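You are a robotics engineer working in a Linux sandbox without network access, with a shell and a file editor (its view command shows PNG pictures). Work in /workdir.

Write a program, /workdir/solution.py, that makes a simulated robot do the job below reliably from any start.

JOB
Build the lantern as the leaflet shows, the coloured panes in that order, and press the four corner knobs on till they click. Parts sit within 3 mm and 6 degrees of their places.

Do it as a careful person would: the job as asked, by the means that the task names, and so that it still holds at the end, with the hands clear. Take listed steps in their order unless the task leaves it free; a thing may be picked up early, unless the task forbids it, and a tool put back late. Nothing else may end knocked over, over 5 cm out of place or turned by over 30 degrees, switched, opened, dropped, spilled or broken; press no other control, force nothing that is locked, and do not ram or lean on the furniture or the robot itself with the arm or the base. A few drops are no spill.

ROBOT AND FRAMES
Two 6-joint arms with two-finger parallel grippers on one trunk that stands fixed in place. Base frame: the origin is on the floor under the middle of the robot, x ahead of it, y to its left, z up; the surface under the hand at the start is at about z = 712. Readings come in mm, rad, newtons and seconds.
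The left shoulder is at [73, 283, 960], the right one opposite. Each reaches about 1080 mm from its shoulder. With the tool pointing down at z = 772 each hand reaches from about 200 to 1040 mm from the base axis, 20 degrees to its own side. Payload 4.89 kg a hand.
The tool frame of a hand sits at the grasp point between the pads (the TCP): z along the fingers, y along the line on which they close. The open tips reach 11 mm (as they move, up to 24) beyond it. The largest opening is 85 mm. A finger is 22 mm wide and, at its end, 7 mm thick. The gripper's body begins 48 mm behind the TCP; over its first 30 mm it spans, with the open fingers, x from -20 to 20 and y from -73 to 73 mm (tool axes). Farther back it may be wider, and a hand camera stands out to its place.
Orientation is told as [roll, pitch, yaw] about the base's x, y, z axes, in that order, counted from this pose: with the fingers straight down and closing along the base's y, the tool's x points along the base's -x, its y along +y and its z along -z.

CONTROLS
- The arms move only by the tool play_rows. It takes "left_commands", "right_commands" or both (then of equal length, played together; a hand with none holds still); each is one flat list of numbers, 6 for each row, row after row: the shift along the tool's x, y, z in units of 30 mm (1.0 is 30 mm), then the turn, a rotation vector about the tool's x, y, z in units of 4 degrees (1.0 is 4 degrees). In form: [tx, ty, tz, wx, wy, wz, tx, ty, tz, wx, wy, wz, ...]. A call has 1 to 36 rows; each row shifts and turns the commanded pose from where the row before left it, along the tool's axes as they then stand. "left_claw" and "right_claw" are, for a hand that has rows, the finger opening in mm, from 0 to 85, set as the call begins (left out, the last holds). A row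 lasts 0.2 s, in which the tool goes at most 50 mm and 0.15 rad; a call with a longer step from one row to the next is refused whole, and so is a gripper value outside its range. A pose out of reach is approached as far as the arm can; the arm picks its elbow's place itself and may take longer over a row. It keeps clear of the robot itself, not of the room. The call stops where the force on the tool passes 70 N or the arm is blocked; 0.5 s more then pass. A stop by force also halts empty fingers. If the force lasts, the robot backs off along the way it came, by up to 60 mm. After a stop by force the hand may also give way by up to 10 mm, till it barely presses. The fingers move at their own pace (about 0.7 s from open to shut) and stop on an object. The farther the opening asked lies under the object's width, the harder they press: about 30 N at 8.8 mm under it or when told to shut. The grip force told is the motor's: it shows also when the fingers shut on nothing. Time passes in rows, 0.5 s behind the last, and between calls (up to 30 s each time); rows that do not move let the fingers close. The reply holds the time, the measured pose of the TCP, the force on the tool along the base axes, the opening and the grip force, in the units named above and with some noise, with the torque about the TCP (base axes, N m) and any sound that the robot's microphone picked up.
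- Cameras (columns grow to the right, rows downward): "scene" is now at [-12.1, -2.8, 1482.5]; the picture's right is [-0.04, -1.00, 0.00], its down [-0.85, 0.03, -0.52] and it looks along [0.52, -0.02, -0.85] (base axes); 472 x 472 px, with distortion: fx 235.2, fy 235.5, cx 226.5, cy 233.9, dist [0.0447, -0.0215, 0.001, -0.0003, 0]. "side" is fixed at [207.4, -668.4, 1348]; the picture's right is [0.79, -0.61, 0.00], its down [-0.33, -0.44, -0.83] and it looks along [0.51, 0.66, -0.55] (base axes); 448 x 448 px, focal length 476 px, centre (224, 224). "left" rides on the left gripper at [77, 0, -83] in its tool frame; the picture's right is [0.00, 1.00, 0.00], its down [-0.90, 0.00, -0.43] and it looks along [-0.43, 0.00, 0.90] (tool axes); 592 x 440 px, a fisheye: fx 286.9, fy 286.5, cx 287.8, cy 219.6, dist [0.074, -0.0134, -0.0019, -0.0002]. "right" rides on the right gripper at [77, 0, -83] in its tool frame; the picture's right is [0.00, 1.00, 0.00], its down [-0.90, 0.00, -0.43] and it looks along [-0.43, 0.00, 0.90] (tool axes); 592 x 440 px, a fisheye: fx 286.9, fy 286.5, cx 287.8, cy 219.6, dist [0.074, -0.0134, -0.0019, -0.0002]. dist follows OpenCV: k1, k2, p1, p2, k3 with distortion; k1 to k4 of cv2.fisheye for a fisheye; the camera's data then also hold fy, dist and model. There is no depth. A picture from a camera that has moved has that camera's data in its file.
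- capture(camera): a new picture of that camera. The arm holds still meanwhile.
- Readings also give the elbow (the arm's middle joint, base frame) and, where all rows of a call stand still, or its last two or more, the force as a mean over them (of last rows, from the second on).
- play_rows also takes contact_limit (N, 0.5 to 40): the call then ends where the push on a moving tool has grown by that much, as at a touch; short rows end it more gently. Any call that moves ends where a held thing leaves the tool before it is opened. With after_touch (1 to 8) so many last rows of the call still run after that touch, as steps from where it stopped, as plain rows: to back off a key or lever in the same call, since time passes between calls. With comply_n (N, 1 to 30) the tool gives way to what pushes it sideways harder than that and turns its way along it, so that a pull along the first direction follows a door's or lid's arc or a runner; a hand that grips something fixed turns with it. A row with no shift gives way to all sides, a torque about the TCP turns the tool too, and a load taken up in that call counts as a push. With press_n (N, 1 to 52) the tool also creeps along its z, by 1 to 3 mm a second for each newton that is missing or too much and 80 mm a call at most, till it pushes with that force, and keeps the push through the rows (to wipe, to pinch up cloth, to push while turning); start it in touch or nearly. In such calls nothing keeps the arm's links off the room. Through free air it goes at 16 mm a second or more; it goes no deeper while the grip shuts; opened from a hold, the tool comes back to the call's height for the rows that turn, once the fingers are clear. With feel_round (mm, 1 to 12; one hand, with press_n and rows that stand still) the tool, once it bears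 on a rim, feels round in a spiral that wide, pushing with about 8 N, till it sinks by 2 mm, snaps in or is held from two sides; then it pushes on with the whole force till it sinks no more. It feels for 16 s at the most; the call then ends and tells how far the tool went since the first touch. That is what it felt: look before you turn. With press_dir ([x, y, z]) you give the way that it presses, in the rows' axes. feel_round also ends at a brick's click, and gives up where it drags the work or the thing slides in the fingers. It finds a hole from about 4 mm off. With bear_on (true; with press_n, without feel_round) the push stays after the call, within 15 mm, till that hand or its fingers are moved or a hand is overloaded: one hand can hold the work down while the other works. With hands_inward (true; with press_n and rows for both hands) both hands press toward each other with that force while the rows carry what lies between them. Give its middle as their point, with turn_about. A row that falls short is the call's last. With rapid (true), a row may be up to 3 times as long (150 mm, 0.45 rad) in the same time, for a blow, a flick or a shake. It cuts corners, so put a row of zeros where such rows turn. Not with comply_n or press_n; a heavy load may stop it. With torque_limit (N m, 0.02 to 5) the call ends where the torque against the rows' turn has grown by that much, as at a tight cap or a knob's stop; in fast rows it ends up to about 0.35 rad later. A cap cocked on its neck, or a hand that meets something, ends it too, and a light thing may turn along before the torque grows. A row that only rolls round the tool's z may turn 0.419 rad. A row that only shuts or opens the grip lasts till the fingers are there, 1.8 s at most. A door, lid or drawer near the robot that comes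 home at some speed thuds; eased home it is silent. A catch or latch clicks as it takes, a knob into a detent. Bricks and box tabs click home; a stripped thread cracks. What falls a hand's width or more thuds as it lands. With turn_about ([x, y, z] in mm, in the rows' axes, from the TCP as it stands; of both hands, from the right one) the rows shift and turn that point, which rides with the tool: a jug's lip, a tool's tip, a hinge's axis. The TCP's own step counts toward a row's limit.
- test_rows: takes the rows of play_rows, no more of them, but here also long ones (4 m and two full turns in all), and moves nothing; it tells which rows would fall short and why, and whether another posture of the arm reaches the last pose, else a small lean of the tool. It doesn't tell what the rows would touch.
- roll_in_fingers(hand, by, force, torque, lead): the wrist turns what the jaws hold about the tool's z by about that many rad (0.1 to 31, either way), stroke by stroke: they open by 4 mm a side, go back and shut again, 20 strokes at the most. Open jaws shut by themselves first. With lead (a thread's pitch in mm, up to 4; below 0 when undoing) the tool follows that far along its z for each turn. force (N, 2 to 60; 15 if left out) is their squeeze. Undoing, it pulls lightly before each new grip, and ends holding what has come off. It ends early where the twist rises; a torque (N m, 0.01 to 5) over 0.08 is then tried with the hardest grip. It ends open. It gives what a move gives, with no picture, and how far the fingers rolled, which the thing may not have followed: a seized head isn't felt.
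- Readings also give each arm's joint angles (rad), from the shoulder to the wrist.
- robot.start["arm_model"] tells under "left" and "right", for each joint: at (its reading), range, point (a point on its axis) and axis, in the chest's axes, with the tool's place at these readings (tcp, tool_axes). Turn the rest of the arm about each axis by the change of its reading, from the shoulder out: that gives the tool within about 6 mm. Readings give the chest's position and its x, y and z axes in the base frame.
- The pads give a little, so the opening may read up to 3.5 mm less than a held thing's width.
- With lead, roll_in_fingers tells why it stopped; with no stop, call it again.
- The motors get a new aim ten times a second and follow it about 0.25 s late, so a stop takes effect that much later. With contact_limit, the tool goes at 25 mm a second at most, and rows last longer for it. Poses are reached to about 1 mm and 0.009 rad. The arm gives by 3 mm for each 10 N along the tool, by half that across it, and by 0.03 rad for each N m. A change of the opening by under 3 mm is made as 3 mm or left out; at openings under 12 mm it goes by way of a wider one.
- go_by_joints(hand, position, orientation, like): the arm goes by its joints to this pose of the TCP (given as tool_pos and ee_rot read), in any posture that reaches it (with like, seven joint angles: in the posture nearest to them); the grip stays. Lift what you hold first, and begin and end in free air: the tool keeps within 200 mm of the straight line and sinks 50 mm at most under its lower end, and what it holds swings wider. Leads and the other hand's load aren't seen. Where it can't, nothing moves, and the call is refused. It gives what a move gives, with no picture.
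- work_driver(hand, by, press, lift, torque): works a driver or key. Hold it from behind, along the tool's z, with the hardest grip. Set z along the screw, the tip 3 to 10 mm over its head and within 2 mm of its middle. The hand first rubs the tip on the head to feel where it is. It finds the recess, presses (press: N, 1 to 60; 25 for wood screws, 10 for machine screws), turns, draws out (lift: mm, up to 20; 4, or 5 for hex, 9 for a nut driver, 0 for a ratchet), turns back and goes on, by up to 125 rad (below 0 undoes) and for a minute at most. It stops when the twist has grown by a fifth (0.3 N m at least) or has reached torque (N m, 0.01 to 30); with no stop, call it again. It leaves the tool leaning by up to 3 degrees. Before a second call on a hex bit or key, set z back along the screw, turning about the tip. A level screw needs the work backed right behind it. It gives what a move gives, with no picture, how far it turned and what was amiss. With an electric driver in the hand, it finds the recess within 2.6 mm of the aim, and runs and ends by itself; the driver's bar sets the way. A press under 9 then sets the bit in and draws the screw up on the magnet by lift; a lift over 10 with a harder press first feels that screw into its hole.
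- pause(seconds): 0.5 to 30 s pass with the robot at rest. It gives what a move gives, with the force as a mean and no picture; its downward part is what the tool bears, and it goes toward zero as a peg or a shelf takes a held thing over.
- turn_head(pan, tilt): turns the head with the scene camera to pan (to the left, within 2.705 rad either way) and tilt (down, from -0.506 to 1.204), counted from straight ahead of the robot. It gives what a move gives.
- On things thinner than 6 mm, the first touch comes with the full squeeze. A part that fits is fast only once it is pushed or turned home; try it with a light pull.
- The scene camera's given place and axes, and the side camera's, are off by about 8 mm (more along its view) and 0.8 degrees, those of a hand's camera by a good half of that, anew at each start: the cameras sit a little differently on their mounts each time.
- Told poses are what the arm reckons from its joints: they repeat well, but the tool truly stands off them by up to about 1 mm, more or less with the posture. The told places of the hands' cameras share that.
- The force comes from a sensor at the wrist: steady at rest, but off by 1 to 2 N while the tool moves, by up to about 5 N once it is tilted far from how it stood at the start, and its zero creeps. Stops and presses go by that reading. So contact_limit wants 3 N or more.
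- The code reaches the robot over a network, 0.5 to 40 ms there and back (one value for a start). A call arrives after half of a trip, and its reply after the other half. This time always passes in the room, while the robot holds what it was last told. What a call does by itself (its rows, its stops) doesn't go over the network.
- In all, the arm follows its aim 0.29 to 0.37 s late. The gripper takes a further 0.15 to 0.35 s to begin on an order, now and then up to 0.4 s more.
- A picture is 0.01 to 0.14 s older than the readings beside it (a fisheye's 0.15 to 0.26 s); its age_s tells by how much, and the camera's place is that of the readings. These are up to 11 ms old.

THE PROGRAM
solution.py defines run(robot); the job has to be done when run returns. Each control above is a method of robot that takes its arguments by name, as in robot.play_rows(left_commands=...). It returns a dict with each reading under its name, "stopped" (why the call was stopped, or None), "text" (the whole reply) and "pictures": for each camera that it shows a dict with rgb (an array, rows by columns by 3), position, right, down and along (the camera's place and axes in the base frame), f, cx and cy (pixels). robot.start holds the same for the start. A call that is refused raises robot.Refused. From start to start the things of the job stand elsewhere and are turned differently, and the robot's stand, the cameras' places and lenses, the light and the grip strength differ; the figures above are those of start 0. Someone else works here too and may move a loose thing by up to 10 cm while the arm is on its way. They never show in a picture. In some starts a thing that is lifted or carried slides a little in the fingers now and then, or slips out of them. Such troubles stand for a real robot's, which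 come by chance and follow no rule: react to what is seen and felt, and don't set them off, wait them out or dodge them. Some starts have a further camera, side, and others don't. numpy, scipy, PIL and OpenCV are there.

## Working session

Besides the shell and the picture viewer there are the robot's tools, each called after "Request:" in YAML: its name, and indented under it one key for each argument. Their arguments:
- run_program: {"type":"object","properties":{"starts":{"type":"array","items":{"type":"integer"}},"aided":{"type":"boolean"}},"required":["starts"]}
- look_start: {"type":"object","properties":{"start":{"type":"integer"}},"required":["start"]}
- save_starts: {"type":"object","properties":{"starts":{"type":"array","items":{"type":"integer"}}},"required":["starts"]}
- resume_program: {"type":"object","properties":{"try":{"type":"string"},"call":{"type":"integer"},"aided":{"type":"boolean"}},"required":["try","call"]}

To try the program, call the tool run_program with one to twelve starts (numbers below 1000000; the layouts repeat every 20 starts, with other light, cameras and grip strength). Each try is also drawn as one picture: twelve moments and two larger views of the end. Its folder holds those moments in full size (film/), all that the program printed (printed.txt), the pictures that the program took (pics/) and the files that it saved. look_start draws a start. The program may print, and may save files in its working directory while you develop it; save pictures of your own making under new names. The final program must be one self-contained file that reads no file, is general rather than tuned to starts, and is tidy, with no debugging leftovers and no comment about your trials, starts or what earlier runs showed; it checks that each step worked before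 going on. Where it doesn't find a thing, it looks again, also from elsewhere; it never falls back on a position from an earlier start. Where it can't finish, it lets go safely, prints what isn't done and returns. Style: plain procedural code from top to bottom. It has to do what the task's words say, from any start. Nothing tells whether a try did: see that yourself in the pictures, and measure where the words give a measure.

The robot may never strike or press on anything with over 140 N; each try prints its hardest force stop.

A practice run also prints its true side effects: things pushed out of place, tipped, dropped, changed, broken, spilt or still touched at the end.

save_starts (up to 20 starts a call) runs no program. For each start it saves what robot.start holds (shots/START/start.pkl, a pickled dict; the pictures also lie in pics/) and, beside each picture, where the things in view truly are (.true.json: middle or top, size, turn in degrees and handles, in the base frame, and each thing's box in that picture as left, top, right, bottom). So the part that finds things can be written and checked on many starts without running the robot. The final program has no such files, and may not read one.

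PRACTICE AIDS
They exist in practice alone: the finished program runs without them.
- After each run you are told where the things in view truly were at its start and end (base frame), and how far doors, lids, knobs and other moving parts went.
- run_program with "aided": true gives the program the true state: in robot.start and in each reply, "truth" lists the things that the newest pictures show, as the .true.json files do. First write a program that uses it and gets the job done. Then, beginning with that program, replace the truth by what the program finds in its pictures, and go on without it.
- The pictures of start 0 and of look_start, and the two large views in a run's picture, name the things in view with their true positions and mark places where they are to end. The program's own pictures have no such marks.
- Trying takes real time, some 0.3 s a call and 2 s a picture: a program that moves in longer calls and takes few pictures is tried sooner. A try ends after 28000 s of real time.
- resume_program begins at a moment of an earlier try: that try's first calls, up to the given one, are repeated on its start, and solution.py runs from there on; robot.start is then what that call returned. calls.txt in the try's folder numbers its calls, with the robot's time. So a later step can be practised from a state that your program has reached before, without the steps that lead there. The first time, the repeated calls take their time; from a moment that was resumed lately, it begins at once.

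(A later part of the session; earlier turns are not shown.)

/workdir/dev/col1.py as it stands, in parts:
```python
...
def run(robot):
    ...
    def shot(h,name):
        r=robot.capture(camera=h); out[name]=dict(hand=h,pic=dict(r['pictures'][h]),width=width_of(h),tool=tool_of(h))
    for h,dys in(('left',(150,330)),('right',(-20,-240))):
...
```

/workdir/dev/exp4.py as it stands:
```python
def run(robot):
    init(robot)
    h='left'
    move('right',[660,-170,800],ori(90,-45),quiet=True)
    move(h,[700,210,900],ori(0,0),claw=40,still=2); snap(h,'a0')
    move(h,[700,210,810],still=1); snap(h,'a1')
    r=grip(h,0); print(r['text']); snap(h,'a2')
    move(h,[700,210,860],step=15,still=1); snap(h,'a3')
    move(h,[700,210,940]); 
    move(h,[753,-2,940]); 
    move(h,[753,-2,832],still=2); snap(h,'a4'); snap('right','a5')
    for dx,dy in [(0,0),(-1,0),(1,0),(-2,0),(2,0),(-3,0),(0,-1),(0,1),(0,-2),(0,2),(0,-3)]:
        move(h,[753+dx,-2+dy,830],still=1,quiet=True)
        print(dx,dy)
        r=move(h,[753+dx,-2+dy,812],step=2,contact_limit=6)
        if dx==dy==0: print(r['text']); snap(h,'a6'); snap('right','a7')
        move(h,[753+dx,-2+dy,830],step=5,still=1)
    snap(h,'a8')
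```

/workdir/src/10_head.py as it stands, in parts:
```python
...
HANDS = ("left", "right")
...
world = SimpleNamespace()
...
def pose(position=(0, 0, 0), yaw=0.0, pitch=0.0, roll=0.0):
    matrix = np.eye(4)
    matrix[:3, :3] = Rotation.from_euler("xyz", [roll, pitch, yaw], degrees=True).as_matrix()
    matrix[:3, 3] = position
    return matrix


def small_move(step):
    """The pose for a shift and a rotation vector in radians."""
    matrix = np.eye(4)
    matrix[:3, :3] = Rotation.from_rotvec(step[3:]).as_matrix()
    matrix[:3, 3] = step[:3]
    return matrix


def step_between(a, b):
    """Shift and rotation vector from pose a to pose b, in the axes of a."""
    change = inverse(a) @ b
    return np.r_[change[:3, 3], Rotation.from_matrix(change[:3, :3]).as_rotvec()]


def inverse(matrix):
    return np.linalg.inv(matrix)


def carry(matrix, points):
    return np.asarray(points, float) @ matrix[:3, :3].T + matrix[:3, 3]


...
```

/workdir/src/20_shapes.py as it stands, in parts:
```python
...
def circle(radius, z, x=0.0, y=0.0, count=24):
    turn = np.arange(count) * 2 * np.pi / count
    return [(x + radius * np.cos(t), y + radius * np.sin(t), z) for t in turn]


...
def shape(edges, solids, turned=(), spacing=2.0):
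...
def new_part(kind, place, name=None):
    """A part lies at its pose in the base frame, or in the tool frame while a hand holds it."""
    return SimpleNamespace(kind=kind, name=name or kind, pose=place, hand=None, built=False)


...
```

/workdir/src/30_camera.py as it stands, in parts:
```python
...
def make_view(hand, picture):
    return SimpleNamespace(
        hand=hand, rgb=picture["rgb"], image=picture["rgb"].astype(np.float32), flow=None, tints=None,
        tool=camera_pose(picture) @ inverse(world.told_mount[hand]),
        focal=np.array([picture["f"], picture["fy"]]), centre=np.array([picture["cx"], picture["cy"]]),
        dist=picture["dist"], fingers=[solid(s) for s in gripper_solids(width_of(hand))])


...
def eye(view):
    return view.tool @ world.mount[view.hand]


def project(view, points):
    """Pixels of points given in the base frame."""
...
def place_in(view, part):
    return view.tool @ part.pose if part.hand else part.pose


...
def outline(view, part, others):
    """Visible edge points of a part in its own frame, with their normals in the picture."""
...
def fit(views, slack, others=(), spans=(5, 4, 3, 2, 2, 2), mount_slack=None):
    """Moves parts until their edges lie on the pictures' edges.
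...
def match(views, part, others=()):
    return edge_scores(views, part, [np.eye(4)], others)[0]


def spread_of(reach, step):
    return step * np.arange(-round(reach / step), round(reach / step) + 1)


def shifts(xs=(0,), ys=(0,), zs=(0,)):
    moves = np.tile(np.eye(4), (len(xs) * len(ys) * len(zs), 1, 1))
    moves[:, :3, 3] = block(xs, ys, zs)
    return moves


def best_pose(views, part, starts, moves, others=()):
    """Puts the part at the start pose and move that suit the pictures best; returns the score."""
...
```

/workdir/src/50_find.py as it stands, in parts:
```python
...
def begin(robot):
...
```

Request:
run_program:
  starts: [3,5,6,10,11,13,18,19]
  aided: true

```text
start 3: the program ran to its end; ended at 46 s after 32 calls; force stops 0; side effects: none; picture: runs/011_start3/film.png
truly, at the start (base frame, mm): grooved lantern post middle [825.0, 130.0, 778.0], turned -90.0 degrees; grooved lantern post middle [825.0, 60.0, 778.0], turned -90.0 degrees; grooved lantern post middle [750.0, 130.0, 778.0], turned 0.0 degrees; grooved lantern post middle [750.0, 60.0, 778.0], turned 0.0 degrees; red resin pane middle [829.0, -505.0, 763.0], turned -90.0 degrees; yellow resin pane middle [759.0, -370.0, 763.0], turned -90.0 degrees; green resin pane middle [829.0, -370.0, 763.0], turned -90.0 degrees; blue resin pane middle [759.0, -505.0, 763.0], turned -90.0 degrees; battery tea light middle [662.0, -91.0, 736.0], turned 157.0 degrees; lantern top frame middle [640.0, -370.0, 730.0], turned -90.0 degrees; copper lantern roof middle [611.0, -493.0, 744.0], turned -56.0 degrees; corner knob middle [869.0, 156.0, 722.0], turned 13.0 degrees; corner knob middle [563.0, -40.0, 722.0], turned -178.0 degrees; corner knob middle [564.0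, 17.0, 722.0], turned 40.0 degrees; corner knob middle [543.0, -128.0, 722.0], turned -117.0 degrees; lantern project board middle [715.0, -200.0, 724.0], turned -90.0 degrees
truly, at the end (base frame, mm): grooved lantern post middle [825.0, 130.0, 778.0], turned -90.0 degrees; grooved lantern post middle [825.0, 60.0, 778.0], turned -90.0 degrees; grooved lantern post middle [750.0, 130.0, 778.0], turned 0.0 degrees; grooved lantern post middle [750.0, 60.0, 778.0], turned 0.0 degrees; red resin pane middle [829.0, -505.0, 763.0], turned -90.0 degrees; yellow resin pane middle [759.0, -370.0, 763.0], turned -90.0 degrees; green resin pane middle [829.0, -370.0, 763.0], turned -90.0 degrees; blue resin pane middle [759.0, -505.0, 763.0], turned -90.0 degrees; battery tea light middle [662.0, -91.0, 736.0], turned 157.0 degrees; lantern top frame middle [640.0, -370.0, 730.0], turned -90.0 degrees; copper lantern roof middle [611.0, -493.0, 744.0], turned -56.0 degrees; corner knob middle [869.0, 156.0, 722.0], turned 13.0 degrees; corner knob middle [563.0, -40.0, 722.0], turned -178.0 degrees; corner knob middle [564.0, 17.0, 722.0], turned 40.0 degrees; corner knob middle [543.0, -128.0, 722.0], turned -117.0 degrees; lantern base middle [755.0, -200.0, 726.0], turned -90.0 degrees
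truly, parts that move: left desk unit top drawer slides from 0 (shut) to 313 (open) mm: 0 at the start, 0 to 0 on the way, 0 at the end

start 5: the program ran to its end; ended at 45 s after 32 calls; force stops 0; side effects: none; picture: runs/011_start5/film.png
truly, at the start (base frame, mm): grooved lantern post middle [775.0, 130.0, 778.0], turned -90.0 degrees; grooved lantern post middle [775.0, 60.0, 778.0], turned -90.0 degrees; grooved lantern post middle [700.0, 130.0, 778.0], turned 0.0 degrees; grooved lantern post middle [700.0, 60.0, 778.0], turned 0.0 degrees; red resin pane middle [779.0, -505.0, 763.0], turned -90.0 degrees; yellow resin pane middle [709.0, -370.0, 763.0], turned -90.0 degrees; green resin pane middle [779.0, -370.0, 763.0], turned -90.0 degrees; blue resin pane middle [709.0, -505.0, 763.0], turned -90.0 degrees; battery tea light middle [614.0, -45.0, 736.0], turned 59.0 degrees; lantern top frame middle [590.0, -370.0, 730.0], turned -90.0 degrees; copper lantern roof middle [510.0, -220.0, 742.0], turned 33.0 degrees; corner knob middle [658.0, 167.0, 728.0], turned 70.0 degrees; corner knob middle [511.0, 129.0, 722.0], turned -44.0 degrees; corner knob middle [615.0, -174.0, 728.0], turned -77.0 degrees; corner knob middle [743.0, -57.0, 728.0], turned 38.0 degrees; lantern base middle [705.0, -200.0, 726.0], turned -90.0 degrees
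truly, at the end (base frame, mm): grooved lantern post middle [775.0, 130.0, 778.0], turned -90.0 degrees; grooved lantern post middle [775.0, 60.0, 778.0], turned -90.0 degrees; grooved lantern post middle [700.0, 130.0, 778.0], turned 0.0 degrees; grooved lantern post middle [700.0, 60.0, 778.0], turned 0.0 degrees; red resin pane middle [779.0, -505.0, 763.0], turned -90.0 degrees; yellow resin pane middle [709.0, -370.0, 763.0], turned -90.0 degrees; green resin pane middle [779.0, -370.0, 763.0], turned -90.0 degrees; blue resin pane middle [709.0, -505.0, 763.0], turned -90.0 degrees; battery tea light middle [614.0, -45.0, 736.0], turned 59.0 degrees; lantern top frame middle [590.0, -370.0, 730.0], turned -90.0 degrees; copper lantern roof middle [510.0, -220.0, 742.0], turned 33.0 degrees; corner knob middle [658.0, 167.0, 728.0], turned 70.0 degrees; corner knob middle [511.0, 129.0, 722.0], turned -44.0 degrees; corner knob middle [615.0, -174.0, 728.0], turned -77.0 degrees; corner knob middle [743.0, -57.0, 728.0], turned 38.0 degrees; lantern base middle [705.0, -200.0, 726.0], turned -90.0 degrees
truly, parts that move: left desk unit top drawer slides from 0 (shut) to 313 (open) mm: 0 at the start, 0 to 0 on the way, 0 at the end

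start 6: the program ran to its end; ended at 46 s after 32 calls; force stops 0; side effects: none; picture: runs/011_start6/film.png
truly, at the start (base frame, mm): grooved lantern post middle [675.0, 280.0, 778.0], turned -90.0 degrees; grooved lantern post middle [675.0, 210.0, 778.0], turned -90.0 degrees; grooved lantern post middle [600.0, 280.0, 778.0], turned 0.0 degrees; grooved lantern post middle [600.0, 210.0, 778.0], turned 0.0 degrees; red resin pane middle [679.0, -355.0, 763.0], turned -90.0 degrees; yellow resin pane middle [609.0, -220.0, 763.0], turned -90.0 degrees; green resin pane middle [679.0, -220.0, 763.0], turned -90.0 degrees; blue resin pane middle [609.0, -355.0, 763.0], turned -90.0 degrees; battery tea light middle [465.0, 53.0, 736.0], turned -89.0 degrees; lantern top frame middle [490.0, -220.0, 730.0], turned -90.0 degrees; copper lantern roof middle [451.0, -369.0, 744.0], turned 28.0 degrees; corner knob middle [607.0, 60.0, 728.0], turned 26.0 degrees; corner knob middle [563.0, 170.0, 728.0], turned -50.0 degrees; corner knob middle [506.0, 138.0, 728.0], turned 140.0 degrees; corner knob middle [482.0, -103.0, 728.0], turned 145.0 degrees; twine roll middle [923.0, -161.0, 958.0], turned -90.0 degrees
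truly, at the end (base frame, mm): grooved lantern post middle [675.0, 280.0, 778.0], turned -90.0 degrees; grooved lantern post middle [675.0, 210.0, 778.0], turned -90.0 degrees; grooved lantern post middle [600.0, 280.0, 778.0], turned 0.0 degrees; grooved lantern post middle [600.0, 210.0, 778.0], turned 0.0 degrees; red resin pane middle [679.0, -355.0, 763.0], turned -90.0 degrees; yellow resin pane middle [609.0, -220.0, 763.0], turned -90.0 degrees; green resin pane middle [679.0, -220.0, 763.0], turned -90.0 degrees; blue resin pane middle [609.0, -355.0, 763.0], turned -90.0 degrees; battery tea light middle [465.0, 53.0, 736.0], turned -89.0 degrees; lantern top frame middle [490.0, -220.0, 730.0], turned -90.0 degrees; copper lantern roof middle [451.0, -369.0, 744.0], turned 28.0 degrees; corner knob middle [607.0, 60.0, 728.0], turned 26.0 degrees; corner knob middle [563.0, 170.0, 728.0], turned -50.0 degrees; corner knob middle [506.0, 138.0, 728.0], turned 140.0 degrees; corner knob middle [482.0, -103.0, 728.0], turned 145.0 degrees; lantern base middle [605.0, -50.0, 726.0], turned -90.0 degrees

start 10: the program ran to its end; ended at 44 s after 32 calls; force stops 0; side effects: none; picture: runs/011_start10/film.png
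truly, at the start (base frame, mm): grooved lantern post middle [725.0, 230.0, 778.0], turned -90.0 degrees; grooved lantern post middle [725.0, 160.0, 778.0], turned -90.0 degrees; grooved lantern post middle [650.0, 230.0, 778.0], turned 0.0 degrees; grooved lantern post middle [650.0, 160.0, 778.0], turned 0.0 degrees; red resin pane middle [729.0, -405.0, 763.0], turned -90.0 degrees; yellow resin pane middle [659.0, -270.0, 763.0], turned -90.0 degrees; green resin pane middle [729.0, -270.0, 763.0], turned -90.0 degrees; blue resin pane middle [659.0, -405.0, 763.0], turned -90.0 degrees; battery tea light middle [594.0, 197.0, 736.0], turned -60.0 degrees; lantern top frame middle [540.0, -270.0, 730.0], turned -90.0 degrees; copper lantern roof middle [466.0, -445.0, 743.0], turned 46.0 degrees; corner knob middle [461.0, 100.0, 722.0], turned 133.0 degrees; corner knob middle [513.0, -39.0, 728.0], turned 179.0 degrees; corner knob middle [620.0, 67.0, 728.0], turned 45.0 degrees; corner knob middle [483.0, 37.0, 728.0], turned 45.0 degrees; jute pouch middle [985.0, -442.0, 1022.0], turned -90.0 degrees
truly, at the end (base frame, mm): grooved lantern post middle [725.0, 230.0, 778.0], turned -90.0 degrees; grooved lantern post middle [725.0, 160.0, 778.0], turned -90.0 degrees; grooved lantern post middle [650.0, 230.0, 778.0], turned 0.0 degrees; grooved lantern post middle [650.0, 160.0, 778.0], turned 0.0 degrees; red resin pane middle [729.0, -405.0, 763.0], turned -90.0 degrees; yellow resin pane middle [659.0, -270.0, 763.0], turned -90.0 degrees; green resin pane middle [729.0, -270.0, 763.0], turned -90.0 degrees; blue resin pane middle [659.0, -405.0, 763.0], turned -90.0 degrees; battery tea light middle [594.0, 197.0, 736.0], turned -60.0 degrees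; lantern top frame middle [540.0, -270.0, 730.0], turned -90.0 degrees; copper lantern roof middle [466.0, -445.0, 743.0], turned 46.0 degrees; corner knob middle [461.0, 100.0, 722.0], turned 133.0 degrees; corner knob middle [513.0, -39.0, 728.0], turned 179.0 degrees; corner knob middle [620.0, 67.0, 728.0], turned 45.0 degrees; corner knob middle [483.0, 37.0, 728.0], turned 45.0 degrees; lantern base middle [655.0, -100.0, 726.0], turned -90.0 degrees
truly, parts that move: left desk unit top drawer slides from 0 (shut) to 313 (open) mm: 0 at the start, 0 to 0 on the way, 0 at the end

start 11: the program ran to its end; ended at 45 s after 32 calls; force stops 0; side effects: none; picture: runs/011_start11/film.png
truly, at the start (base frame, mm): grooved lantern post middle [675.0, 280.0, 778.0], turned -90.0 degrees; grooved lantern post middle [675.0, 210.0, 778.0], turned -90.0 degrees; grooved lantern post middle [600.0, 280.0, 778.0], turned 0.0 degrees; grooved lantern post middle [600.0, 210.0, 778.0], turned 0.0 degrees; red resin pane middle [679.0, -355.0, 763.0], turned -90.0 degrees; yellow resin pane middle [609.0, -220.0, 763.0], turned -90.0 degrees; green resin pane middle [679.0, -220.0, 763.0], turned -90.0 degrees; blue resin pane middle [609.0, -355.0, 763.0], turned -90.0 degrees; battery tea light middle [476.0, 88.0, 736.0], turned 157.0 degrees; lantern top frame middle [490.0, -220.0, 730.0], turned -90.0 degrees; copper lantern roof middle [540.0, -393.0, 744.0], turned 95.0 degrees; corner knob middle [577.0, 327.0, 728.0], turned 78.0 degrees; corner knob middle [556.0, 231.0, 728.0], turned -125.0 degrees; corner knob middle [492.0, -35.0, 728.0], turned 59.0 degrees; corner knob middle [412.0, -28.0, 722.0], turned 46.0 degrees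; twine roll middle [923.0, -161.0, 1034.0], turned -90.0 degrees
truly, at the end (base frame, mm): grooved lantern post middle [675.0, 280.0, 778.0], turned -90.0 degrees; grooved lantern post middle [675.0, 210.0, 778.0], turned -90.0 degrees; grooved lantern post middle [600.0, 280.0, 778.0], turned 0.0 degrees; grooved lantern post middle [600.0, 210.0, 778.0], turned 0.0 degrees; red resin pane middle [679.0, -355.0, 763.0], turned -90.0 degrees; yellow resin pane middle [609.0, -220.0, 763.0], turned -90.0 degrees; green resin pane middle [679.0, -220.0, 763.0], turned -90.0 degrees; blue resin pane middle [609.0, -355.0, 763.0], turned -90.0 degrees; battery tea light middle [476.0, 88.0, 736.0], turned 157.0 degrees; lantern top frame middle [490.0, -220.0, 730.0], turned -90.0 degrees; copper lantern roof middle [540.0, -393.0, 744.0], turned 95.0 degrees; corner knob middle [577.0, 327.0, 728.0], turned 78.0 degrees; corner knob middle [556.0, 231.0, 728.0], turned -125.0 degrees; corner knob middle [492.0, -35.0, 728.0], turned 59.0 degrees; corner knob middle [412.0, -28.0, 722.0], turned 46.0 degrees; lantern base middle [605.0, -50.0, 726.0], turned -90.0 degrees

start 13: the program ran to its end; ended at 48 s after 32 calls; force stops 0; side effects: none; picture: runs/011_start13/film.png
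truly, at the start (base frame, mm): grooved lantern post middle [825.0, 180.0, 778.0], turned -90.0 degrees; grooved lantern post middle [825.0, 110.0, 778.0], turned -90.0 degrees; grooved lantern post middle [750.0, 180.0, 778.0], turned 0.0 degrees; grooved lantern post middle [750.0, 110.0, 778.0], turned 0.0 degrees; red resin pane middle [829.0, -455.0, 763.0], turned -90.0 degrees; yellow resin pane middle [759.0, -320.0, 763.0], turned -90.0 degrees; green resin pane middle [829.0, -320.0, 763.0], turned -90.0 degrees; blue resin pane middle [759.0, -455.0, 763.0], turned -90.0 degrees; battery tea light middle [747.0, 228.0, 736.0], turned -144.0 degrees; lantern top frame middle [640.0, -320.0, 730.0], turned -90.0 degrees; copper lantern roof middle [561.0, -509.0, 742.0], turned -106.0 degrees; corner knob middle [677.0, 243.0, 722.0], turned 106.0 degrees; corner knob middle [843.0, 239.0, 722.0], turned 23.0 degrees; corner knob middle [657.0, -179.0, 728.0], turned 103.0 degrees; corner knob middle [829.0, -38.0, 728.0], turned 66.0 degrees; lantern project board middle [715.0, -150.0, 724.0], turned -90.0 degrees
truly, at the end (base frame, mm): grooved lantern post middle [825.0, 180.0, 778.0], turned -90.0 degrees; grooved lantern post middle [825.0, 110.0, 778.0], turned -90.0 degrees; grooved lantern post middle [750.0, 180.0, 778.0], turned 0.0 degrees; grooved lantern post middle [750.0, 110.0, 778.0], turned 0.0 degrees; red resin pane middle [829.0, -455.0, 763.0], turned -90.0 degrees; yellow resin pane middle [759.0, -320.0, 763.0], turned -90.0 degrees; green resin pane middle [829.0, -320.0, 763.0], turned -90.0 degrees; blue resin pane middle [759.0, -455.0, 763.0], turned -90.0 degrees; battery tea light middle [747.0, 228.0, 736.0], turned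 -144.0 degrees; lantern top frame middle [640.0, -320.0, 730.0], turned -90.0 degrees; copper lantern roof middle [561.0, -509.0, 742.0], turned -106.0 degrees; corner knob middle [677.0, 243.0, 722.0], turned 106.0 degrees; corner knob middle [843.0, 239.0, 722.0], turned 23.0 degrees; corner knob middle [657.0, -179.0, 728.0], turned 103.0 degrees; corner knob middle [829.0, -38.0, 728.0], turned 66.0 degrees; lantern base middle [755.0, -150.0, 726.0], turned -90.0 degrees
truly, parts that move: left desk unit top drawer slides from 0 (shut) to 313 (open) mm: 0 at the start, 0 to 0 on the way, 0 at the end

start 18: the program ran to its end; ended at 46 s after 32 calls; force stops 0; side effects: none; picture: runs/011_start18/film.png
truly, at the start (base frame, mm): grooved lantern post middle [725.0, 230.0, 778.0], turned -90.0 degrees; grooved lantern post middle [725.0, 160.0, 778.0], turned -90.0 degrees; grooved lantern post middle [650.0, 230.0, 778.0], turned 0.0 degrees; grooved lantern post middle [650.0, 160.0, 778.0], turned 0.0 degrees; red resin pane middle [729.0, -405.0, 763.0], turned -90.0 degrees; yellow resin pane middle [659.0, -270.0, 763.0], turned -90.0 degrees; green resin pane middle [729.0, -270.0, 763.0], turned -90.0 degrees; blue resin pane middle [659.0, -405.0, 763.0], turned -90.0 degrees; battery tea light middle [478.0, 38.0, 736.0], turned 151.0 degrees; lantern top frame middle [540.0, -270.0, 730.0], turned -90.0 degrees; copper lantern roof middle [593.0, -485.0, 744.0], turned -152.0 degrees; corner knob middle [605.0, 166.0, 728.0], turned 102.0 degrees; corner knob middle [545.0, 171.0, 728.0], turned -66.0 degrees; corner knob middle [574.0, 71.0, 728.0], turned -151.0 degrees; corner knob middle [732.0, -190.0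, 728.0], turned -158.0 degrees; lantern project board middle [615.0, -100.0, 724.0], turned -90.0 degrees
truly, at the end (base frame, mm): grooved lantern post middle [725.0, 230.0, 778.0], turned -90.0 degrees; grooved lantern post middle [725.0, 160.0, 778.0], turned -90.0 degrees; grooved lantern post middle [650.0, 230.0, 778.0], turned 0.0 degrees; grooved lantern post middle [650.0, 160.0, 778.0], turned 0.0 degrees; red resin pane middle [729.0, -405.0, 763.0], turned -90.0 degrees; yellow resin pane middle [659.0, -270.0, 763.0], turned -90.0 degrees; green resin pane middle [729.0, -270.0, 763.0], turned -90.0 degrees; blue resin pane middle [659.0, -405.0, 763.0], turned -90.0 degrees; battery tea light middle [478.0, 38.0, 736.0], turned 151.0 degrees; lantern top frame middle [540.0, -270.0, 730.0], turned -90.0 degrees; copper lantern roof middle [593.0, -485.0, 744.0], turned -152.0 degrees; corner knob middle [605.0, 166.0, 728.0], turned 102.0 degrees; corner knob middle [545.0, 171.0, 728.0], turned -66.0 degrees; corner knob middle [574.0, 71.0, 728.0], turned -151.0 degrees; corner knob middle [732.0, -190.0, 728.0], turned -158.0 degrees; lantern base middle [655.0, -100.0, 726.0], turned -90.0 degrees

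start 19: the program ran to its end; ended at 45 s after 32 calls; force stops 0; side effects: none; picture: runs/011_start19/film.png
truly, at the start (base frame, mm): grooved lantern post middle [725.0, 330.0, 778.0], turned -90.0 degrees; grooved lantern post middle [725.0, 260.0, 778.0], turned -90.0 degrees; grooved lantern post middle [650.0, 330.0, 778.0], turned 0.0 degrees; grooved lantern post middle [650.0, 260.0, 778.0], turned 0.0 degrees; red resin pane middle [729.0, -305.0, 763.0], turned -90.0 degrees; yellow resin pane middle [659.0, -170.0, 763.0], turned -90.0 degrees; green resin pane middle [729.0, -170.0, 763.0], turned -90.0 degrees; blue resin pane middle [659.0, -305.0, 763.0], turned -90.0 degrees; battery tea light middle [616.0, 122.0, 736.0], turned -55.0 degrees; lantern top frame middle [540.0, -170.0, 730.0], turned -90.0 degrees; copper lantern roof middle [497.0, -363.0, 744.0], turned 136.0 degrees; corner knob middle [685.0, 152.0, 728.0], turned -106.0 degrees; corner knob middle [423.0, -44.0, 722.0], turned 29.0 degrees; corner knob middle [746.0, 418.0, 722.0], turned 13.0 degrees; corner knob middle [462.0, 96.0, 722.0], turned 126.0 degrees; twine roll middle [973.0, -111.0, 958.0], turned -90.0 degrees
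truly, at the end (base frame, mm): grooved lantern post middle [725.0, 330.0, 778.0], turned -90.0 degrees; grooved lantern post middle [725.0, 260.0, 778.0], turned -90.0 degrees; grooved lantern post middle [650.0, 330.0, 778.0], turned 0.0 degrees; grooved lantern post middle [650.0, 260.0, 778.0], turned 0.0 degrees; red resin pane middle [729.0, -305.0, 763.0], turned -90.0 degrees; yellow resin pane middle [659.0, -170.0, 763.0], turned -90.0 degrees; green resin pane middle [729.0, -170.0, 763.0], turned -90.0 degrees; blue resin pane middle [659.0, -305.0, 763.0], turned -90.0 degrees; battery tea light middle [616.0, 122.0, 736.0], turned -55.0 degrees; lantern top frame middle [540.0, -170.0, 730.0], turned -90.0 degrees; copper lantern roof middle [497.0, -363.0, 744.0], turned 136.0 degrees; corner knob middle [685.0, 152.0, 728.0], turned -106.0 degrees; corner knob middle [423.0, -44.0, 722.0], turned 29.0 degrees; corner knob middle [746.0, 418.0, 722.0], turned 13.0 degrees; corner knob middle [462.0, 96.0, 722.0], turned 126.0 degrees; lantern base middle [655.0, 0.0, 726.0], turned -90.0 degrees
```

```bash
ls /workdir/runs/011_start3
```

```text
calls.txt
film
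film.png
pics
printed.txt
solution.py
views.pkl
```

```bash
cd /workdir
cat > dev/off.py <<'EOF'
import glob,pickle,json,os,sys,time
for _f in sorted(glob.glob('/workdir/src/[0-9]*.py')): exec(compile(open(_f).read(),_f,'exec'))
np.set_printoptions(precision=2,suppress=True,linewidth=170)
STARTS=[0,3,5,6,10,11,13,18,19]
def truth(s):
    th={}
    for f in glob.glob(f'/workdir/shots/{s%20}/pics/*.true.json'):
        for t in json.load(open(f))['things']: th[(t['name'],tuple(t['centre']))]=t
    return list(th.values())
def true_of(s,name): return [t for t in truth(s) if name in t['name']]
def true_B(s):
    f=true_of(s,'frame')[0]['centre']; return np.array([f[0]+115,f[1]+170,734.])
def view_from(d):
    world.reply=dict(world.reply); world.reply[d['hand']+'_width']=d['width']
    return make_view(d['hand'],d['pic'])
def load(s):
    st=pickle.load(open(f'/workdir/shots/{s}/start.pkl','rb'))
    begin(SimpleNamespace(start=st))
    V={'L':make_view('left',st['pictures']['left']),'R':make_view('right',st['pictures']['right'])}
    for k,d in pickle.load(open(glob.glob(f'/workdir/runs/01[01]_start{s}/views.pkl')[0],'rb')).items(): V[k]=view_from(d)
    return V
def draw(view,parts,others=(),sc=3,box=None,fingers=False,text='',gain=1.0,pad=15):
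    px=[project(view,carry(place_in(view,p),outline(view,p,others)[0])) for p in parts]
    allp=np.vstack(px) if px else np.zeros((0,2))
    if box is None: box=[*(allp.min(0)-pad),*(allp.max(0)+pad)] if len(allp) else [0,0,592,440]
    x0,y0,x1,y1=[int(v) for v in np.clip(box,0,[592,440,592,440])]
    im=cv2.resize(np.clip(view.image[y0:y1,x0:x1,::-1]*gain,0,255).astype(np.uint8),None,fx=sc,fy=sc,interpolation=cv2.INTER_CUBIC)
    f=lambda p:tuple(np.round((p-(x0,y0)+.5)*sc-.5).astype(int).tolist())
    for q,c in zip(px,itertools.cycle([(0,255,0),(255,255,0),(255,0,255)])):
        for p in q: cv2.circle(im,f(p),0 if sc<4 else 1,c,-1)
    if fingers:
        for s_ in view.fingers:
            h=cv2.convexHull(project(view,carry(view.tool,s_.corners)).astype(np.float32))[:,0]
            cv2.polylines(im,[np.array([f(p) for p in h])],True,(0,0,255),1)
    im=np.ascontiguousarray(im[::-1,::-1]); cv2.putText(im,text,(3,14),0,.5,(0,255,255),1)
    return im
def sheet(ims,cols,out='/workdir/view/a.png',maxw=1900):
    H=max(i.shape[0] for i in ims);W=max(i.shape[1] for i in ims)
    ims=[np.pad(i,((0,H-i.shape[0]),(0,W-i.shape[1]),(0,0))) for i in ims]
    while len(ims)%cols: ims.append(ims[0]*0)
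    im=np.vstack([np.hstack(ims[i:i+cols]) for i in range(0,len(ims),cols)])
    if im.shape[1]>maxw: im=cv2.resize(im,None,fx=maxw/im.shape[1],fy=maxw/im.shape[1],interpolation=cv2.INTER_AREA)
    cv2.imwrite(out,im)
def P(T):
    r,p,y=Rotation.from_matrix(T[:3,:3]).as_euler('xyz',degrees=True); return np.round(np.r_[T[:3,3],r,p,y],2)
def D(a,b):
    s=step_between(a,b); return np.round(np.r_[s[:3],np.degrees(s[3:])],2)
EOF
cat > dev/o1.py <<'EOF'
from off import *
mounts={}
for s in STARTS:
    V=load(s);B=true_B(s)
    for h in HANDS:
        t=time.time()
        vs=[V[k] for k in V if k.startswith(h)]
        base=new_part('base',pose(B+[3,-2,0]))
        # each view alone, then together
        world.mount[h]=world.told_mount[h]
        one=[]
        for v in vs:
            b=new_part('base',pose(B+[3,-2,0]))
            sc=best_pose([v],b,[b.pose],shifts(spread_of(14,2),spread_of(14,2),spread_of(9,3)))
            fit([v],[(b,b.pose,(10,10,10,2,2,2))])
            one.append(inverse(eye(v))@b.pose)
        from scipy.optimize import least_squares
        def res(x): 
            return np.concatenate([step_between(base.pose@small_move(x[:6]),v.tool@world.told_mount[h]@small_move(x[6:])@o)*np.r_[1,1,1,50,50,50] for v,o in zip(vs,one)])
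        x=least_squares(res,np.zeros(12)).x
        base.pose=base.pose@small_move(x[:6]);world.mount[h]=world.told_mount[h]@small_move(x[6:])
        fit(vs,[(base,pose(B),(10,10,10,.5,.5,2))],spans=(3,2,2),mount_slack=(4,4,6,1,1,1))
        print(s,h,len(vs),'base',D(pose(B),base.pose),'mount',D(world.told_mount[h],world.mount[h]),'match',np.round([match([v],base) for v in vs],2),round(time.time()-t,1))
        print('     per view',' '.join(str(D(base.pose,eye(v)@o)[[0,1,2,5]]) for v,o in zip(vs,one)))
        mounts[s,h]=world.mount[h]
        if s in(6,) and h=='left': sheet([draw(v,[base],sc=1.5,fingers=True,box=[0,0,592,440]) for v in vs[:4]],2)
pickle.dump(mounts,open('mounts.pkl','wb'))
EOF
cd dev && python3 o1.py
```

```text
0 left 5 base [ 0.14 -0.04 -0.12  0.19 -0.22 -0.09] mount [-1.2  -5.03 -1.25 -0.33 -0.26 -0.23] match [0.81 0.79 0.78 0.8  0.82] 0.6
     per view [ 0.13  0.13  0.12 -0.06] [-0.06 -0.02  0.11 -0.08] [-0.09  0.09 -0.18 -0.03] [-0.13 -0.07 -0.05  0.05] [ 0.13 -0.1  -0.11 -0.05]
0 right 5 base [ 0.32 -0.7  -1.26  0.11 -0.14 -0.14] mount [-1.2   1.86  9.96 -0.18  0.26  0.27] match [0.8  0.78 0.79 0.77 0.77] 0.5
     per view [ 0.31 -0.14  0.1  -0.  ] [ 0.06 -0.    0.01 -0.04] [-0.35 -0.21  0.65 -0.09] [-0.06 -0.05 -0.16  0.13] [-0.05  0.1  -0.29  0.02]
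3 left 5 base [-0.09 -0.68 -0.05 -0.03  0.01  0.1 ] mount [-5.84 -0.97 -3.36 -0.28  0.84 -0.5 ] match [0.71 0.74 0.76 0.78 0.81] 0.5
     per view [-0.36  1.02 -0.32 -0.01] [ 0.19 -0.01 -0.12 -0.06] [-0.29 -0.1  -0.03  0.12] [-0.02  0.03  0.57 -0.15] [ 0.22  0.12  0.27 -0.01]
3 right 5 base [ 0.67 -0.82 -0.65 -0.31 -0.15  0.09] mount [-0.97 -3.44 -6.21 -0.5  -0.08 -0.42] match [0.8  0.77 0.78 0.8  0.8 ] 0.5
     per view [ 0.22 -0.08  0.16 -0.01] [ 0.1   0.29 -0.59 -0.11] [ 0.01  0.    0.13 -0.04] [-0.32 -0.08  0.16  0.07] [-0.05  0.06  0.14  0.12]
5 left 5 base [ 0.9   0.4   0.92  0.   -0.14  0.74] mount [ 2.35  1.18  5.65  0.29  0.27 -0.43] match [0.82 0.81 0.77 0.81 0.85] 0.5
     per view [ 0.27  0.3  -0.1   0.  ] [-0.21  0.08  0.14 -0.06] [-0.4  -0.12 -0.14  0.05] [-0.06  0.    0.42 -0.11] [ 0.31  0.12  0.13 -0.15]
5 right 5 base [ 0.6   0.46 -1.14 -0.11 -0.09  0.38] mount [ 4.71 -4.32  1.95 -0.48  0.23 -0.23] match [0.84 0.83 0.79 0.81 0.85] 0.5
     per view [ 0.01 -0.03  0.6   0.04] [-0.05  0.1  -0.34 -0.02] [-0.32 -0.07  0.07  0.06] [ 0.18 -0.01 -0.06  0.03] [ 0.03  0.05 -0.27 -0.04]
6 left 5 base [-0.86 -0.61 -0.33 -0.12 -0.06 -0.3 ] mount [ 3.16  0.63 -3.85 -0.12  0.21  0.42] match [0.76 0.75 0.76 0.79 0.82] 0.4
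     per view [ 0.46  0.29 -0.32  0.07] [-0.1  -0.14 -0.08 -0.04] [-0.07 -0.13  0.06  0.11] [-0.33  0.24  0.49 -0.09] [ 0.07  0.17  0.38 -0.1 ]
6 right 5 base [-0.93 -0.79 -1.03  0.11  0.13 -1.06] mount [ 1.97 -0.06 -6.96 -0.44 -0.3   0.67] match [0.79 0.78 0.77 0.76 0.78] 0.5
     per view [-0.11  0.05 -0.28  0.06] [0.21 0.05 0.36 0.01] [ 0.02 -0.17  0.4   0.01] [-0.42 -0.1  -0.3   0.11] [ 0.06 -0.13  0.27  0.02]
10 left 5 base [-0.04  0.07 -0.73  0.26  0.03 -0.22] mount [ 0.42  0.78 10.69  0.04 -0.06 -0.01] match [0.78 0.82 0.76 0.84 0.85] 0.5
     per view [-0.01 -0.53  0.1   0.02] [ 0.02  0.05 -0.09 -0.04] [ 0.4   0.69 -0.59  0.07] [ 0.05 -0.07 -0.27  0.06] [-0.08 -0.07 -0.01  0.05]
10 right 5 base [-0.81  0.62 -0.67  0.07 -0.16 -0.48] mount [ 2.62 -0.25  3.83 -0.44  0.05  0.18] match [0.77 0.74 0.74 0.7  0.73] 0.5
     per view [ 0.37 -0.05 -0.28 -0.06] [ 0.14  0.16  0.25 -0.1 ] [-0.28 -0.32  0.7   0.08] [-0.37 -0.12 -0.19  0.15] [ 0.13  0.03 -0.07  0.05]
11 left 5 base [ 0.49  0.11 -0.3   0.11 -0.13 -0.15] mount [ 2.31  2.05 -2.46 -0.01 -0.31  0.27] match [0.81 0.8  0.79 0.81 0.85] 0.4
     per view [ 0.6  -0.14 -0.4  -0.12] [-0.57  0.12  0.38 -0.02] [0.02 0.05 0.09 0.03] [-0.1   0.02  0.18  0.  ] [ 0.06  0.05 -0.03 -0.04]
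11 right 5 base [ 0.95 -1.   -0.36  0.04 -0.07 -0.89] mount [-1.85  0.05  2.36 -0.21  0.34  0.46] match [0.78 0.75 0.77 0.76 0.79] 0.5
     per view [-0.07  0.13 -0.23 -0.02] [0.03 0.05 0.02 0.  ] [ 0.14 -0.11  0.31  0.09] [-0.15 -0.2  -0.04  0.09] [-0.12 -0.05  0.3   0.03]
13 left 5 base [ 0.1   0.01 -1.36  0.13 -0.15 -0.32] mount [ 0.53 -2.45 11.13 -0.18  0.44  0.74] match [0.82 0.83 0.8  0.82 0.86] 0.5
     per view [ 0.32  0.02  0.44 -0.09] [ 0.09 -0.08 -0.22 -0.  ] [ 0.01 -0.02 -0.21  0.05] [-0.61  0.18  0.21  0.09] [ 0.13 -0.17 -0.17 -0.03]
13 right 5 base [-0.35 -0.74 -0.03 -0.19 -0.17 -0.02] mount [ 4.72  1.7   2.8  -0.03 -0.23  0.31] match [0.84 0.8  0.81 0.79 0.83] 0.5
     per view [ 0.01 -0.17  0.31  0.02] [ 0.05 -0.13  0.03 -0.07] [ 0.08  0.17  0.18 -0.02] [-0.27 -0.01 -0.07  0.06] [-0.12 -0.04  0.08 -0.02]
18 left 5 base [-0.48 -0.73  0.38 -0.   -0.07 -0.15] mount [-0.84 -2.11 -3.42  0.28  0.21  0.28] match [0.81 0.79 0.78 0.8  0.85] 0.5
     per view [ 0.36 -0.22 -0.27 -0.07] [ 0.1   0.14 -0.14 -0.04] [-0.16  0.17  0.03  0.09] [-0.14  0.02  0.06 -0.05] [ 0.12 -0.01  0.17 -0.02]
18 right 5 base [-0.66 -0.16 -0.73 -0.09 -0.07 -0.36] mount [-0.86 -0.72 -0.   -0.16  0.13  0.39] match [0.78 0.78 0.8  0.76 0.77] 0.5
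     per view [-0.09 -0.19  0.2  -0.03] [ 0.15  0.18 -0.29  0.02] [-0.13 -0.16  0.46  0.03] [-0.25  0.   -0.09  0.03] [ 0.03 -0.02  0.    0.07]
19 left 5 base [-0.65 -0.47  1.48  0.1  -0.11  0.05] mount [ 0.89  1.33  0.96 -0.17  0.1  -0.48] match [0.73 0.71 0.73 0.73 0.79] 0.5
     per view [0.5  0.16 0.1  0.01] [-0.26  0.13 -0.08 -0.11] [-0.03 -0.15 -0.2  -0.02] [-0.21 -0.19  0.24  0.01] [ 0.24  0.24  0.14 -0.05]
19 right 5 base [-0.17 -1.36 -1.05 -0.1   0.11 -0.84] mount [ 1.81 -4.43  5.24  0.07 -0.36  1.15] match [0.74 0.8  0.77 0.71 0.79] 0.5
     per view [-0.36 -0.1   0.24  0.  ] [ 0.07  0.14 -0.11  0.  ] [ 0.25 -0.06  0.28  0.08] [-0.38 -0.28 -0.31  0.1 ] [-0.03 -0.    0.17  0.04]
```

View /workdir/view/a.png

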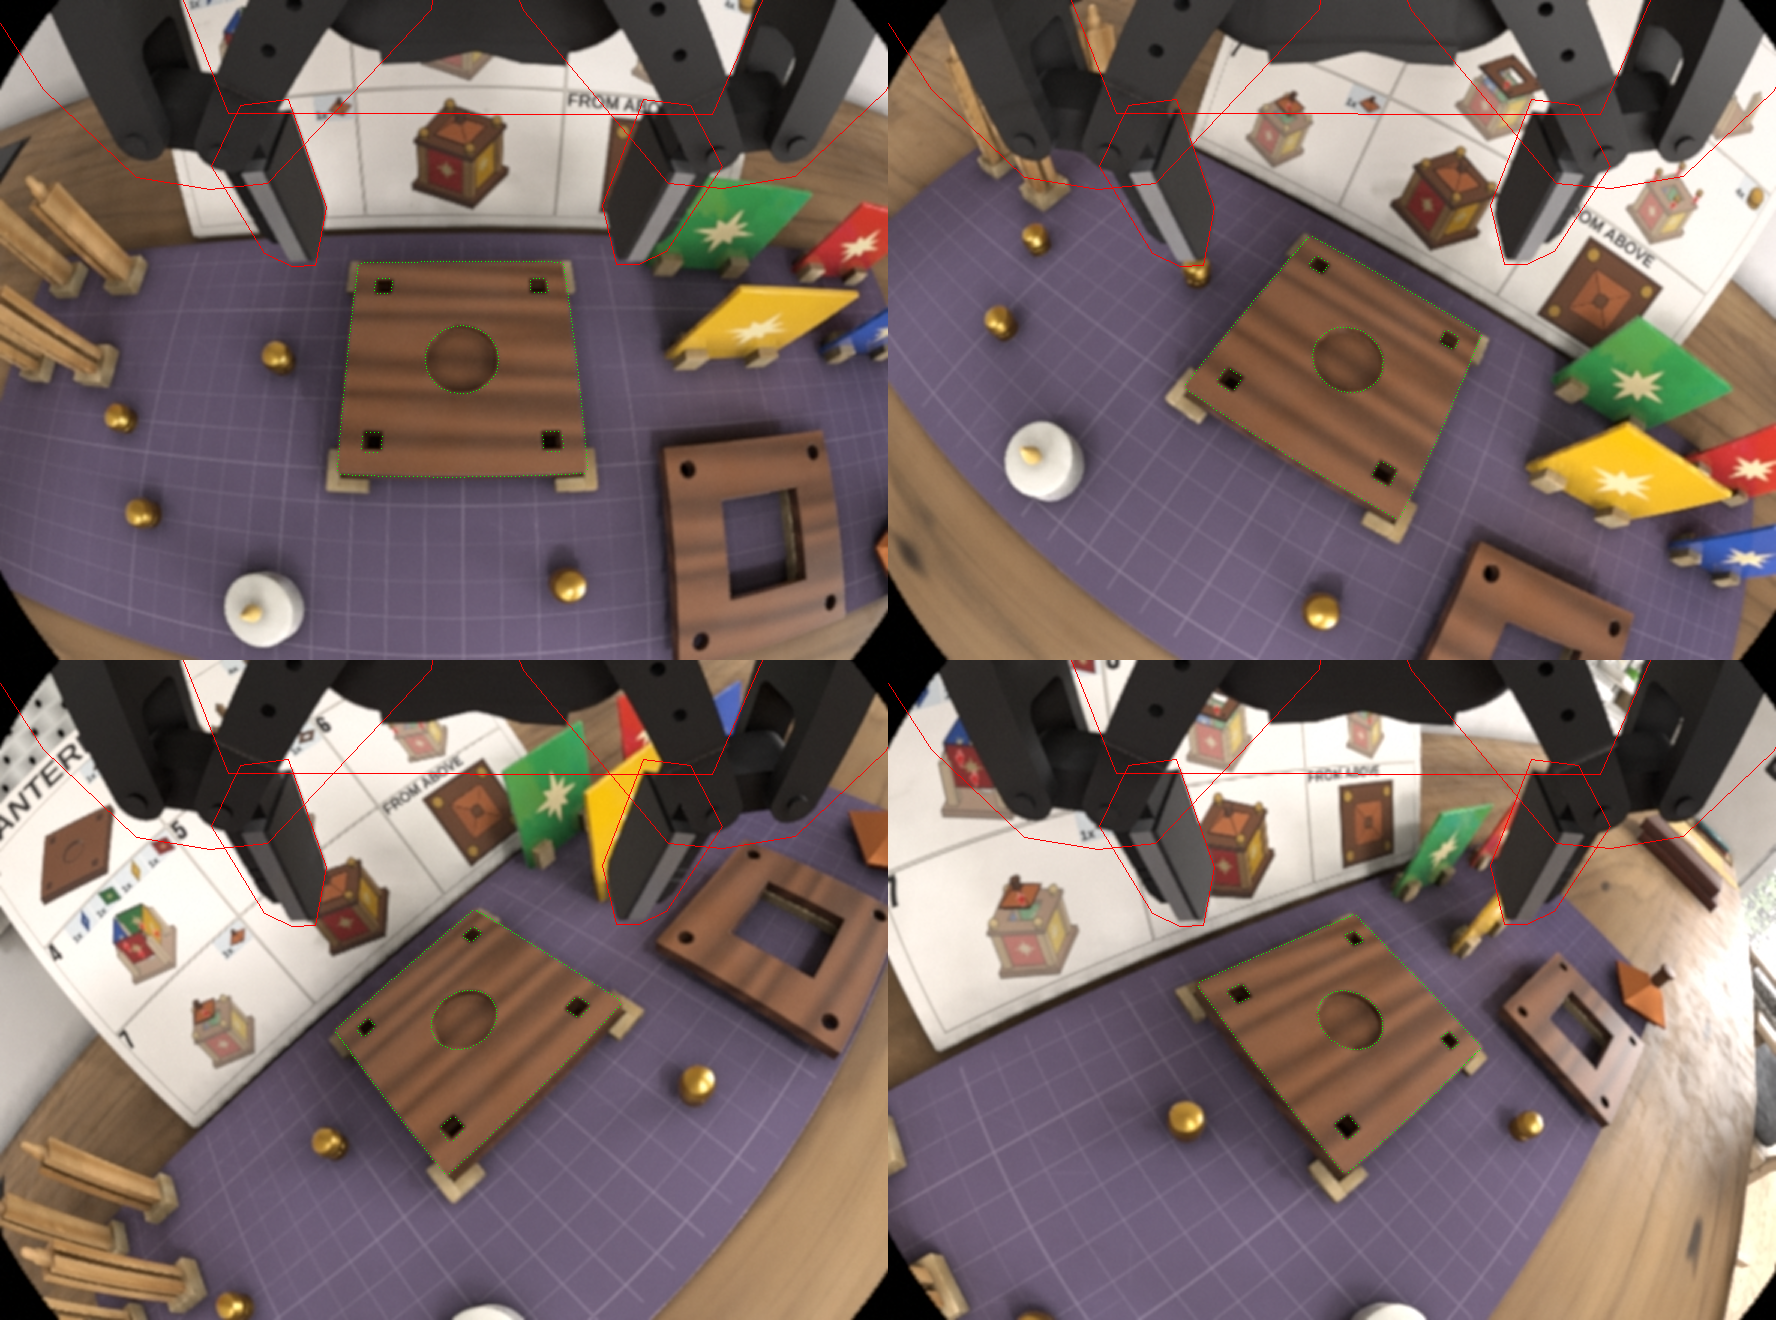

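```bash
cd /workdir/dev && cat >> off.py <<'EOF'
def load_cal(s):
    V=load(s); m=pickle.load(open('/workdir/dev/mounts.pkl','rb'))
    for h in HANDS: world.mount[h]=m[s,h]
    return V
def old(f,hand,width=85.2):
    p=pickle.load(open('/workdir/runs/'+f+'.pkl','rb'))
    return view_from(dict(hand=hand,pic=p,width=width))
def hand_of(f):
    p=pickle.load(open('/workdir/runs/'+f+'.pkl','rb')); return 'left' if abs(p['cx']-287.8)<.05 and abs(p['f']-286.9)<.05 and abs(p['cy']-219.6)<.05 else '?'
EOF
grep -n "snap" exp2.py exp3.py exp4.py exp5.py exp6.py | head -30; cat exp6.py | head -60
```

```text
exp2.py:4:    move('right',[830,50,890],ori(0,-35)); snap('right','l0')
exp2.py:5:    move('right',[830,-50,890],ori(0,-35)); snap('right','l1')
exp2.py:6:    move('right',[800,-50,830],ori(0,-30)); snap('right','l2')
exp2.py:7:    move('right',[830,-150,890],ori(0,-35)); snap('right','l3')
exp2.py:8:    move('right',[860,-50,950],ori(0,-35)); snap('right','l4')
exp2.py:10:    move('right',[720,-50,800],ori(0,0)); snap('right','b0')
exp2.py:11:    move('right',[740,-50,790],ori(0,20)); snap('right','b1')
exp2.py:14:    move('right',[610,-220,800],ori(0,0)); snap('right','f0')
exp2.py:15:    move('right',[610,-220,790],ori(0,-30)); snap('right','f1')
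exp2.py:16:    move('right',[640,-359,810],ori(0,0)); snap('right','r0')
exp2.py:17:    move('right',[620,-359,790],ori(0,-30)); snap('right','r1')
exp2.py:19:    move('right',[540,-17,800],ori(0,0)); snap('right','t0')
exp2.py:22:    move('left',[720,245,880],ori(0,0)); snap('left','p0')
exp2.py:23:    move('left',[760,245,880],ori(0,20)); snap('left','p1')
exp2.py:25:    move('left',[660,245,800],ori(0,-30)); snap('left','p2')
exp2.py:26:    move('left',[580,167,760],ori(0,0)); snap('left','k0')
exp2.py:27:    move('left',[575,167,750],ori(0,-35)); snap('left','k1')
exp3.py:31:            move(h,[705+d*np.cos(a),-50+d*np.sin(a),z],ori(yaw,pitch)); r=snap(h,f'c{h}{k%11}'); k+=1
exp3.py:34:    move('right',[600,-130,930],ori(90,-70)); snap('right','g0')
exp3.py:35:    move('left',[600,100,900],ori(-90,0),claw=38); snap('right','g1')
exp3.py:36:    move('left',[600,100,900],ori(90,0),claw=0); play('left',[[0]*6]*3); snap('right','g2'); snap('left','g3')
exp4.py:5:    move(h,[700,210,900],ori(0,0),claw=40,still=2); snap(h,'a0')
exp4.py:6:    move(h,[700,210,810],still=1); snap(h,'a1')
exp4.py:7:    r=grip(h,0); print(r['text']); snap(h,'a2')
exp4.py:8:    move(h,[700,210,860],step=15,still=1); snap(h,'a3')
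exp4.py:11:    move(h,[753,-2,832],still=2); snap(h,'a4'); snap('right','a5')
exp4.py:16:        if dx==dy==0: print(r['text']); snap(h,'a6'); snap('right','a7')
exp4.py:18:    snap(h,'a8')
exp5.py:11:    move('right',[600,30,955],ori(90,-65),still=2,quiet=True); snap('right','a0')
exp5.py:12:    move(h,[600,90,1030],quiet=True,still=2); snap('right','a1')
def show(h,o,name,drop):
    s=1 if h=='left' else -1
    move(h,[pose(h)[0][0],pose(h)[0][1],960],quiet=True,still=2); snap(h,name+'_own')
    move(o,[560,-s*250,1000],ori(s*90,-65),quiet=True)
    move(h,[560,s*(40+drop[1]),1000+drop[0]],ori(0,0),quiet=True)
    move(o,[560,-s*0,955],ori(s*90,-65),still=2,quiet=True); snap(o,name+'_a')
    move(h,[560,s*(60+drop[1]),1070+drop[0]],quiet=True)
    move(o,[560,s*20,1000],ori(s*90,-89),still=2,quiet=True); snap(o,name+'_b')
    print(name,where(name))
    move(o,[560,-s*250,1000],ori(s*90,-65),quiet=True)
def trial(h,o,name,p,R,w,drop):
    move(h,[p[0],p[1],960],R,claw=w,quiet=True)
    move(h,[p[0],p[1],p[2]+30],quiet=True)
    move(h,p,step=5,still=1,contact_limit=8); snap(h,name+'_pre')
    grip(h,0); snap(h,name+'_grip')
    move(h,[p[0],p[1],p[2]+30],step=10)
    show(h,o,name,drop)
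    move(h,[p[0],p[1],960],R,quiet=True)
    move(h,[p[0],p[1],p[2]+20],quiet=True)
    move(h,p,step=5,contact_limit=5)
    grip(h,w)
    move(h,[p[0],p[1],960],quiet=True)
    move(h,[560,250 if h=='left' else -250,1000],quiet=True)
def run(robot):
    init(robot)
    trial('left','right','knob',[570,167,745],ori(0,0),40,(40,0))
    trial('left','right','light',[519,-17,748],ori(0,0),60,(40,0))
    trial('right','left','roof',[627,-359,772],ori(0,0),40,(60,20))
    trial('right','left','frame',[590,-263,749],ori(0,0),55,(40,110))
    trial('right','left','yellow',[709,-220,805],ori(90,0),25,(70,40))
```

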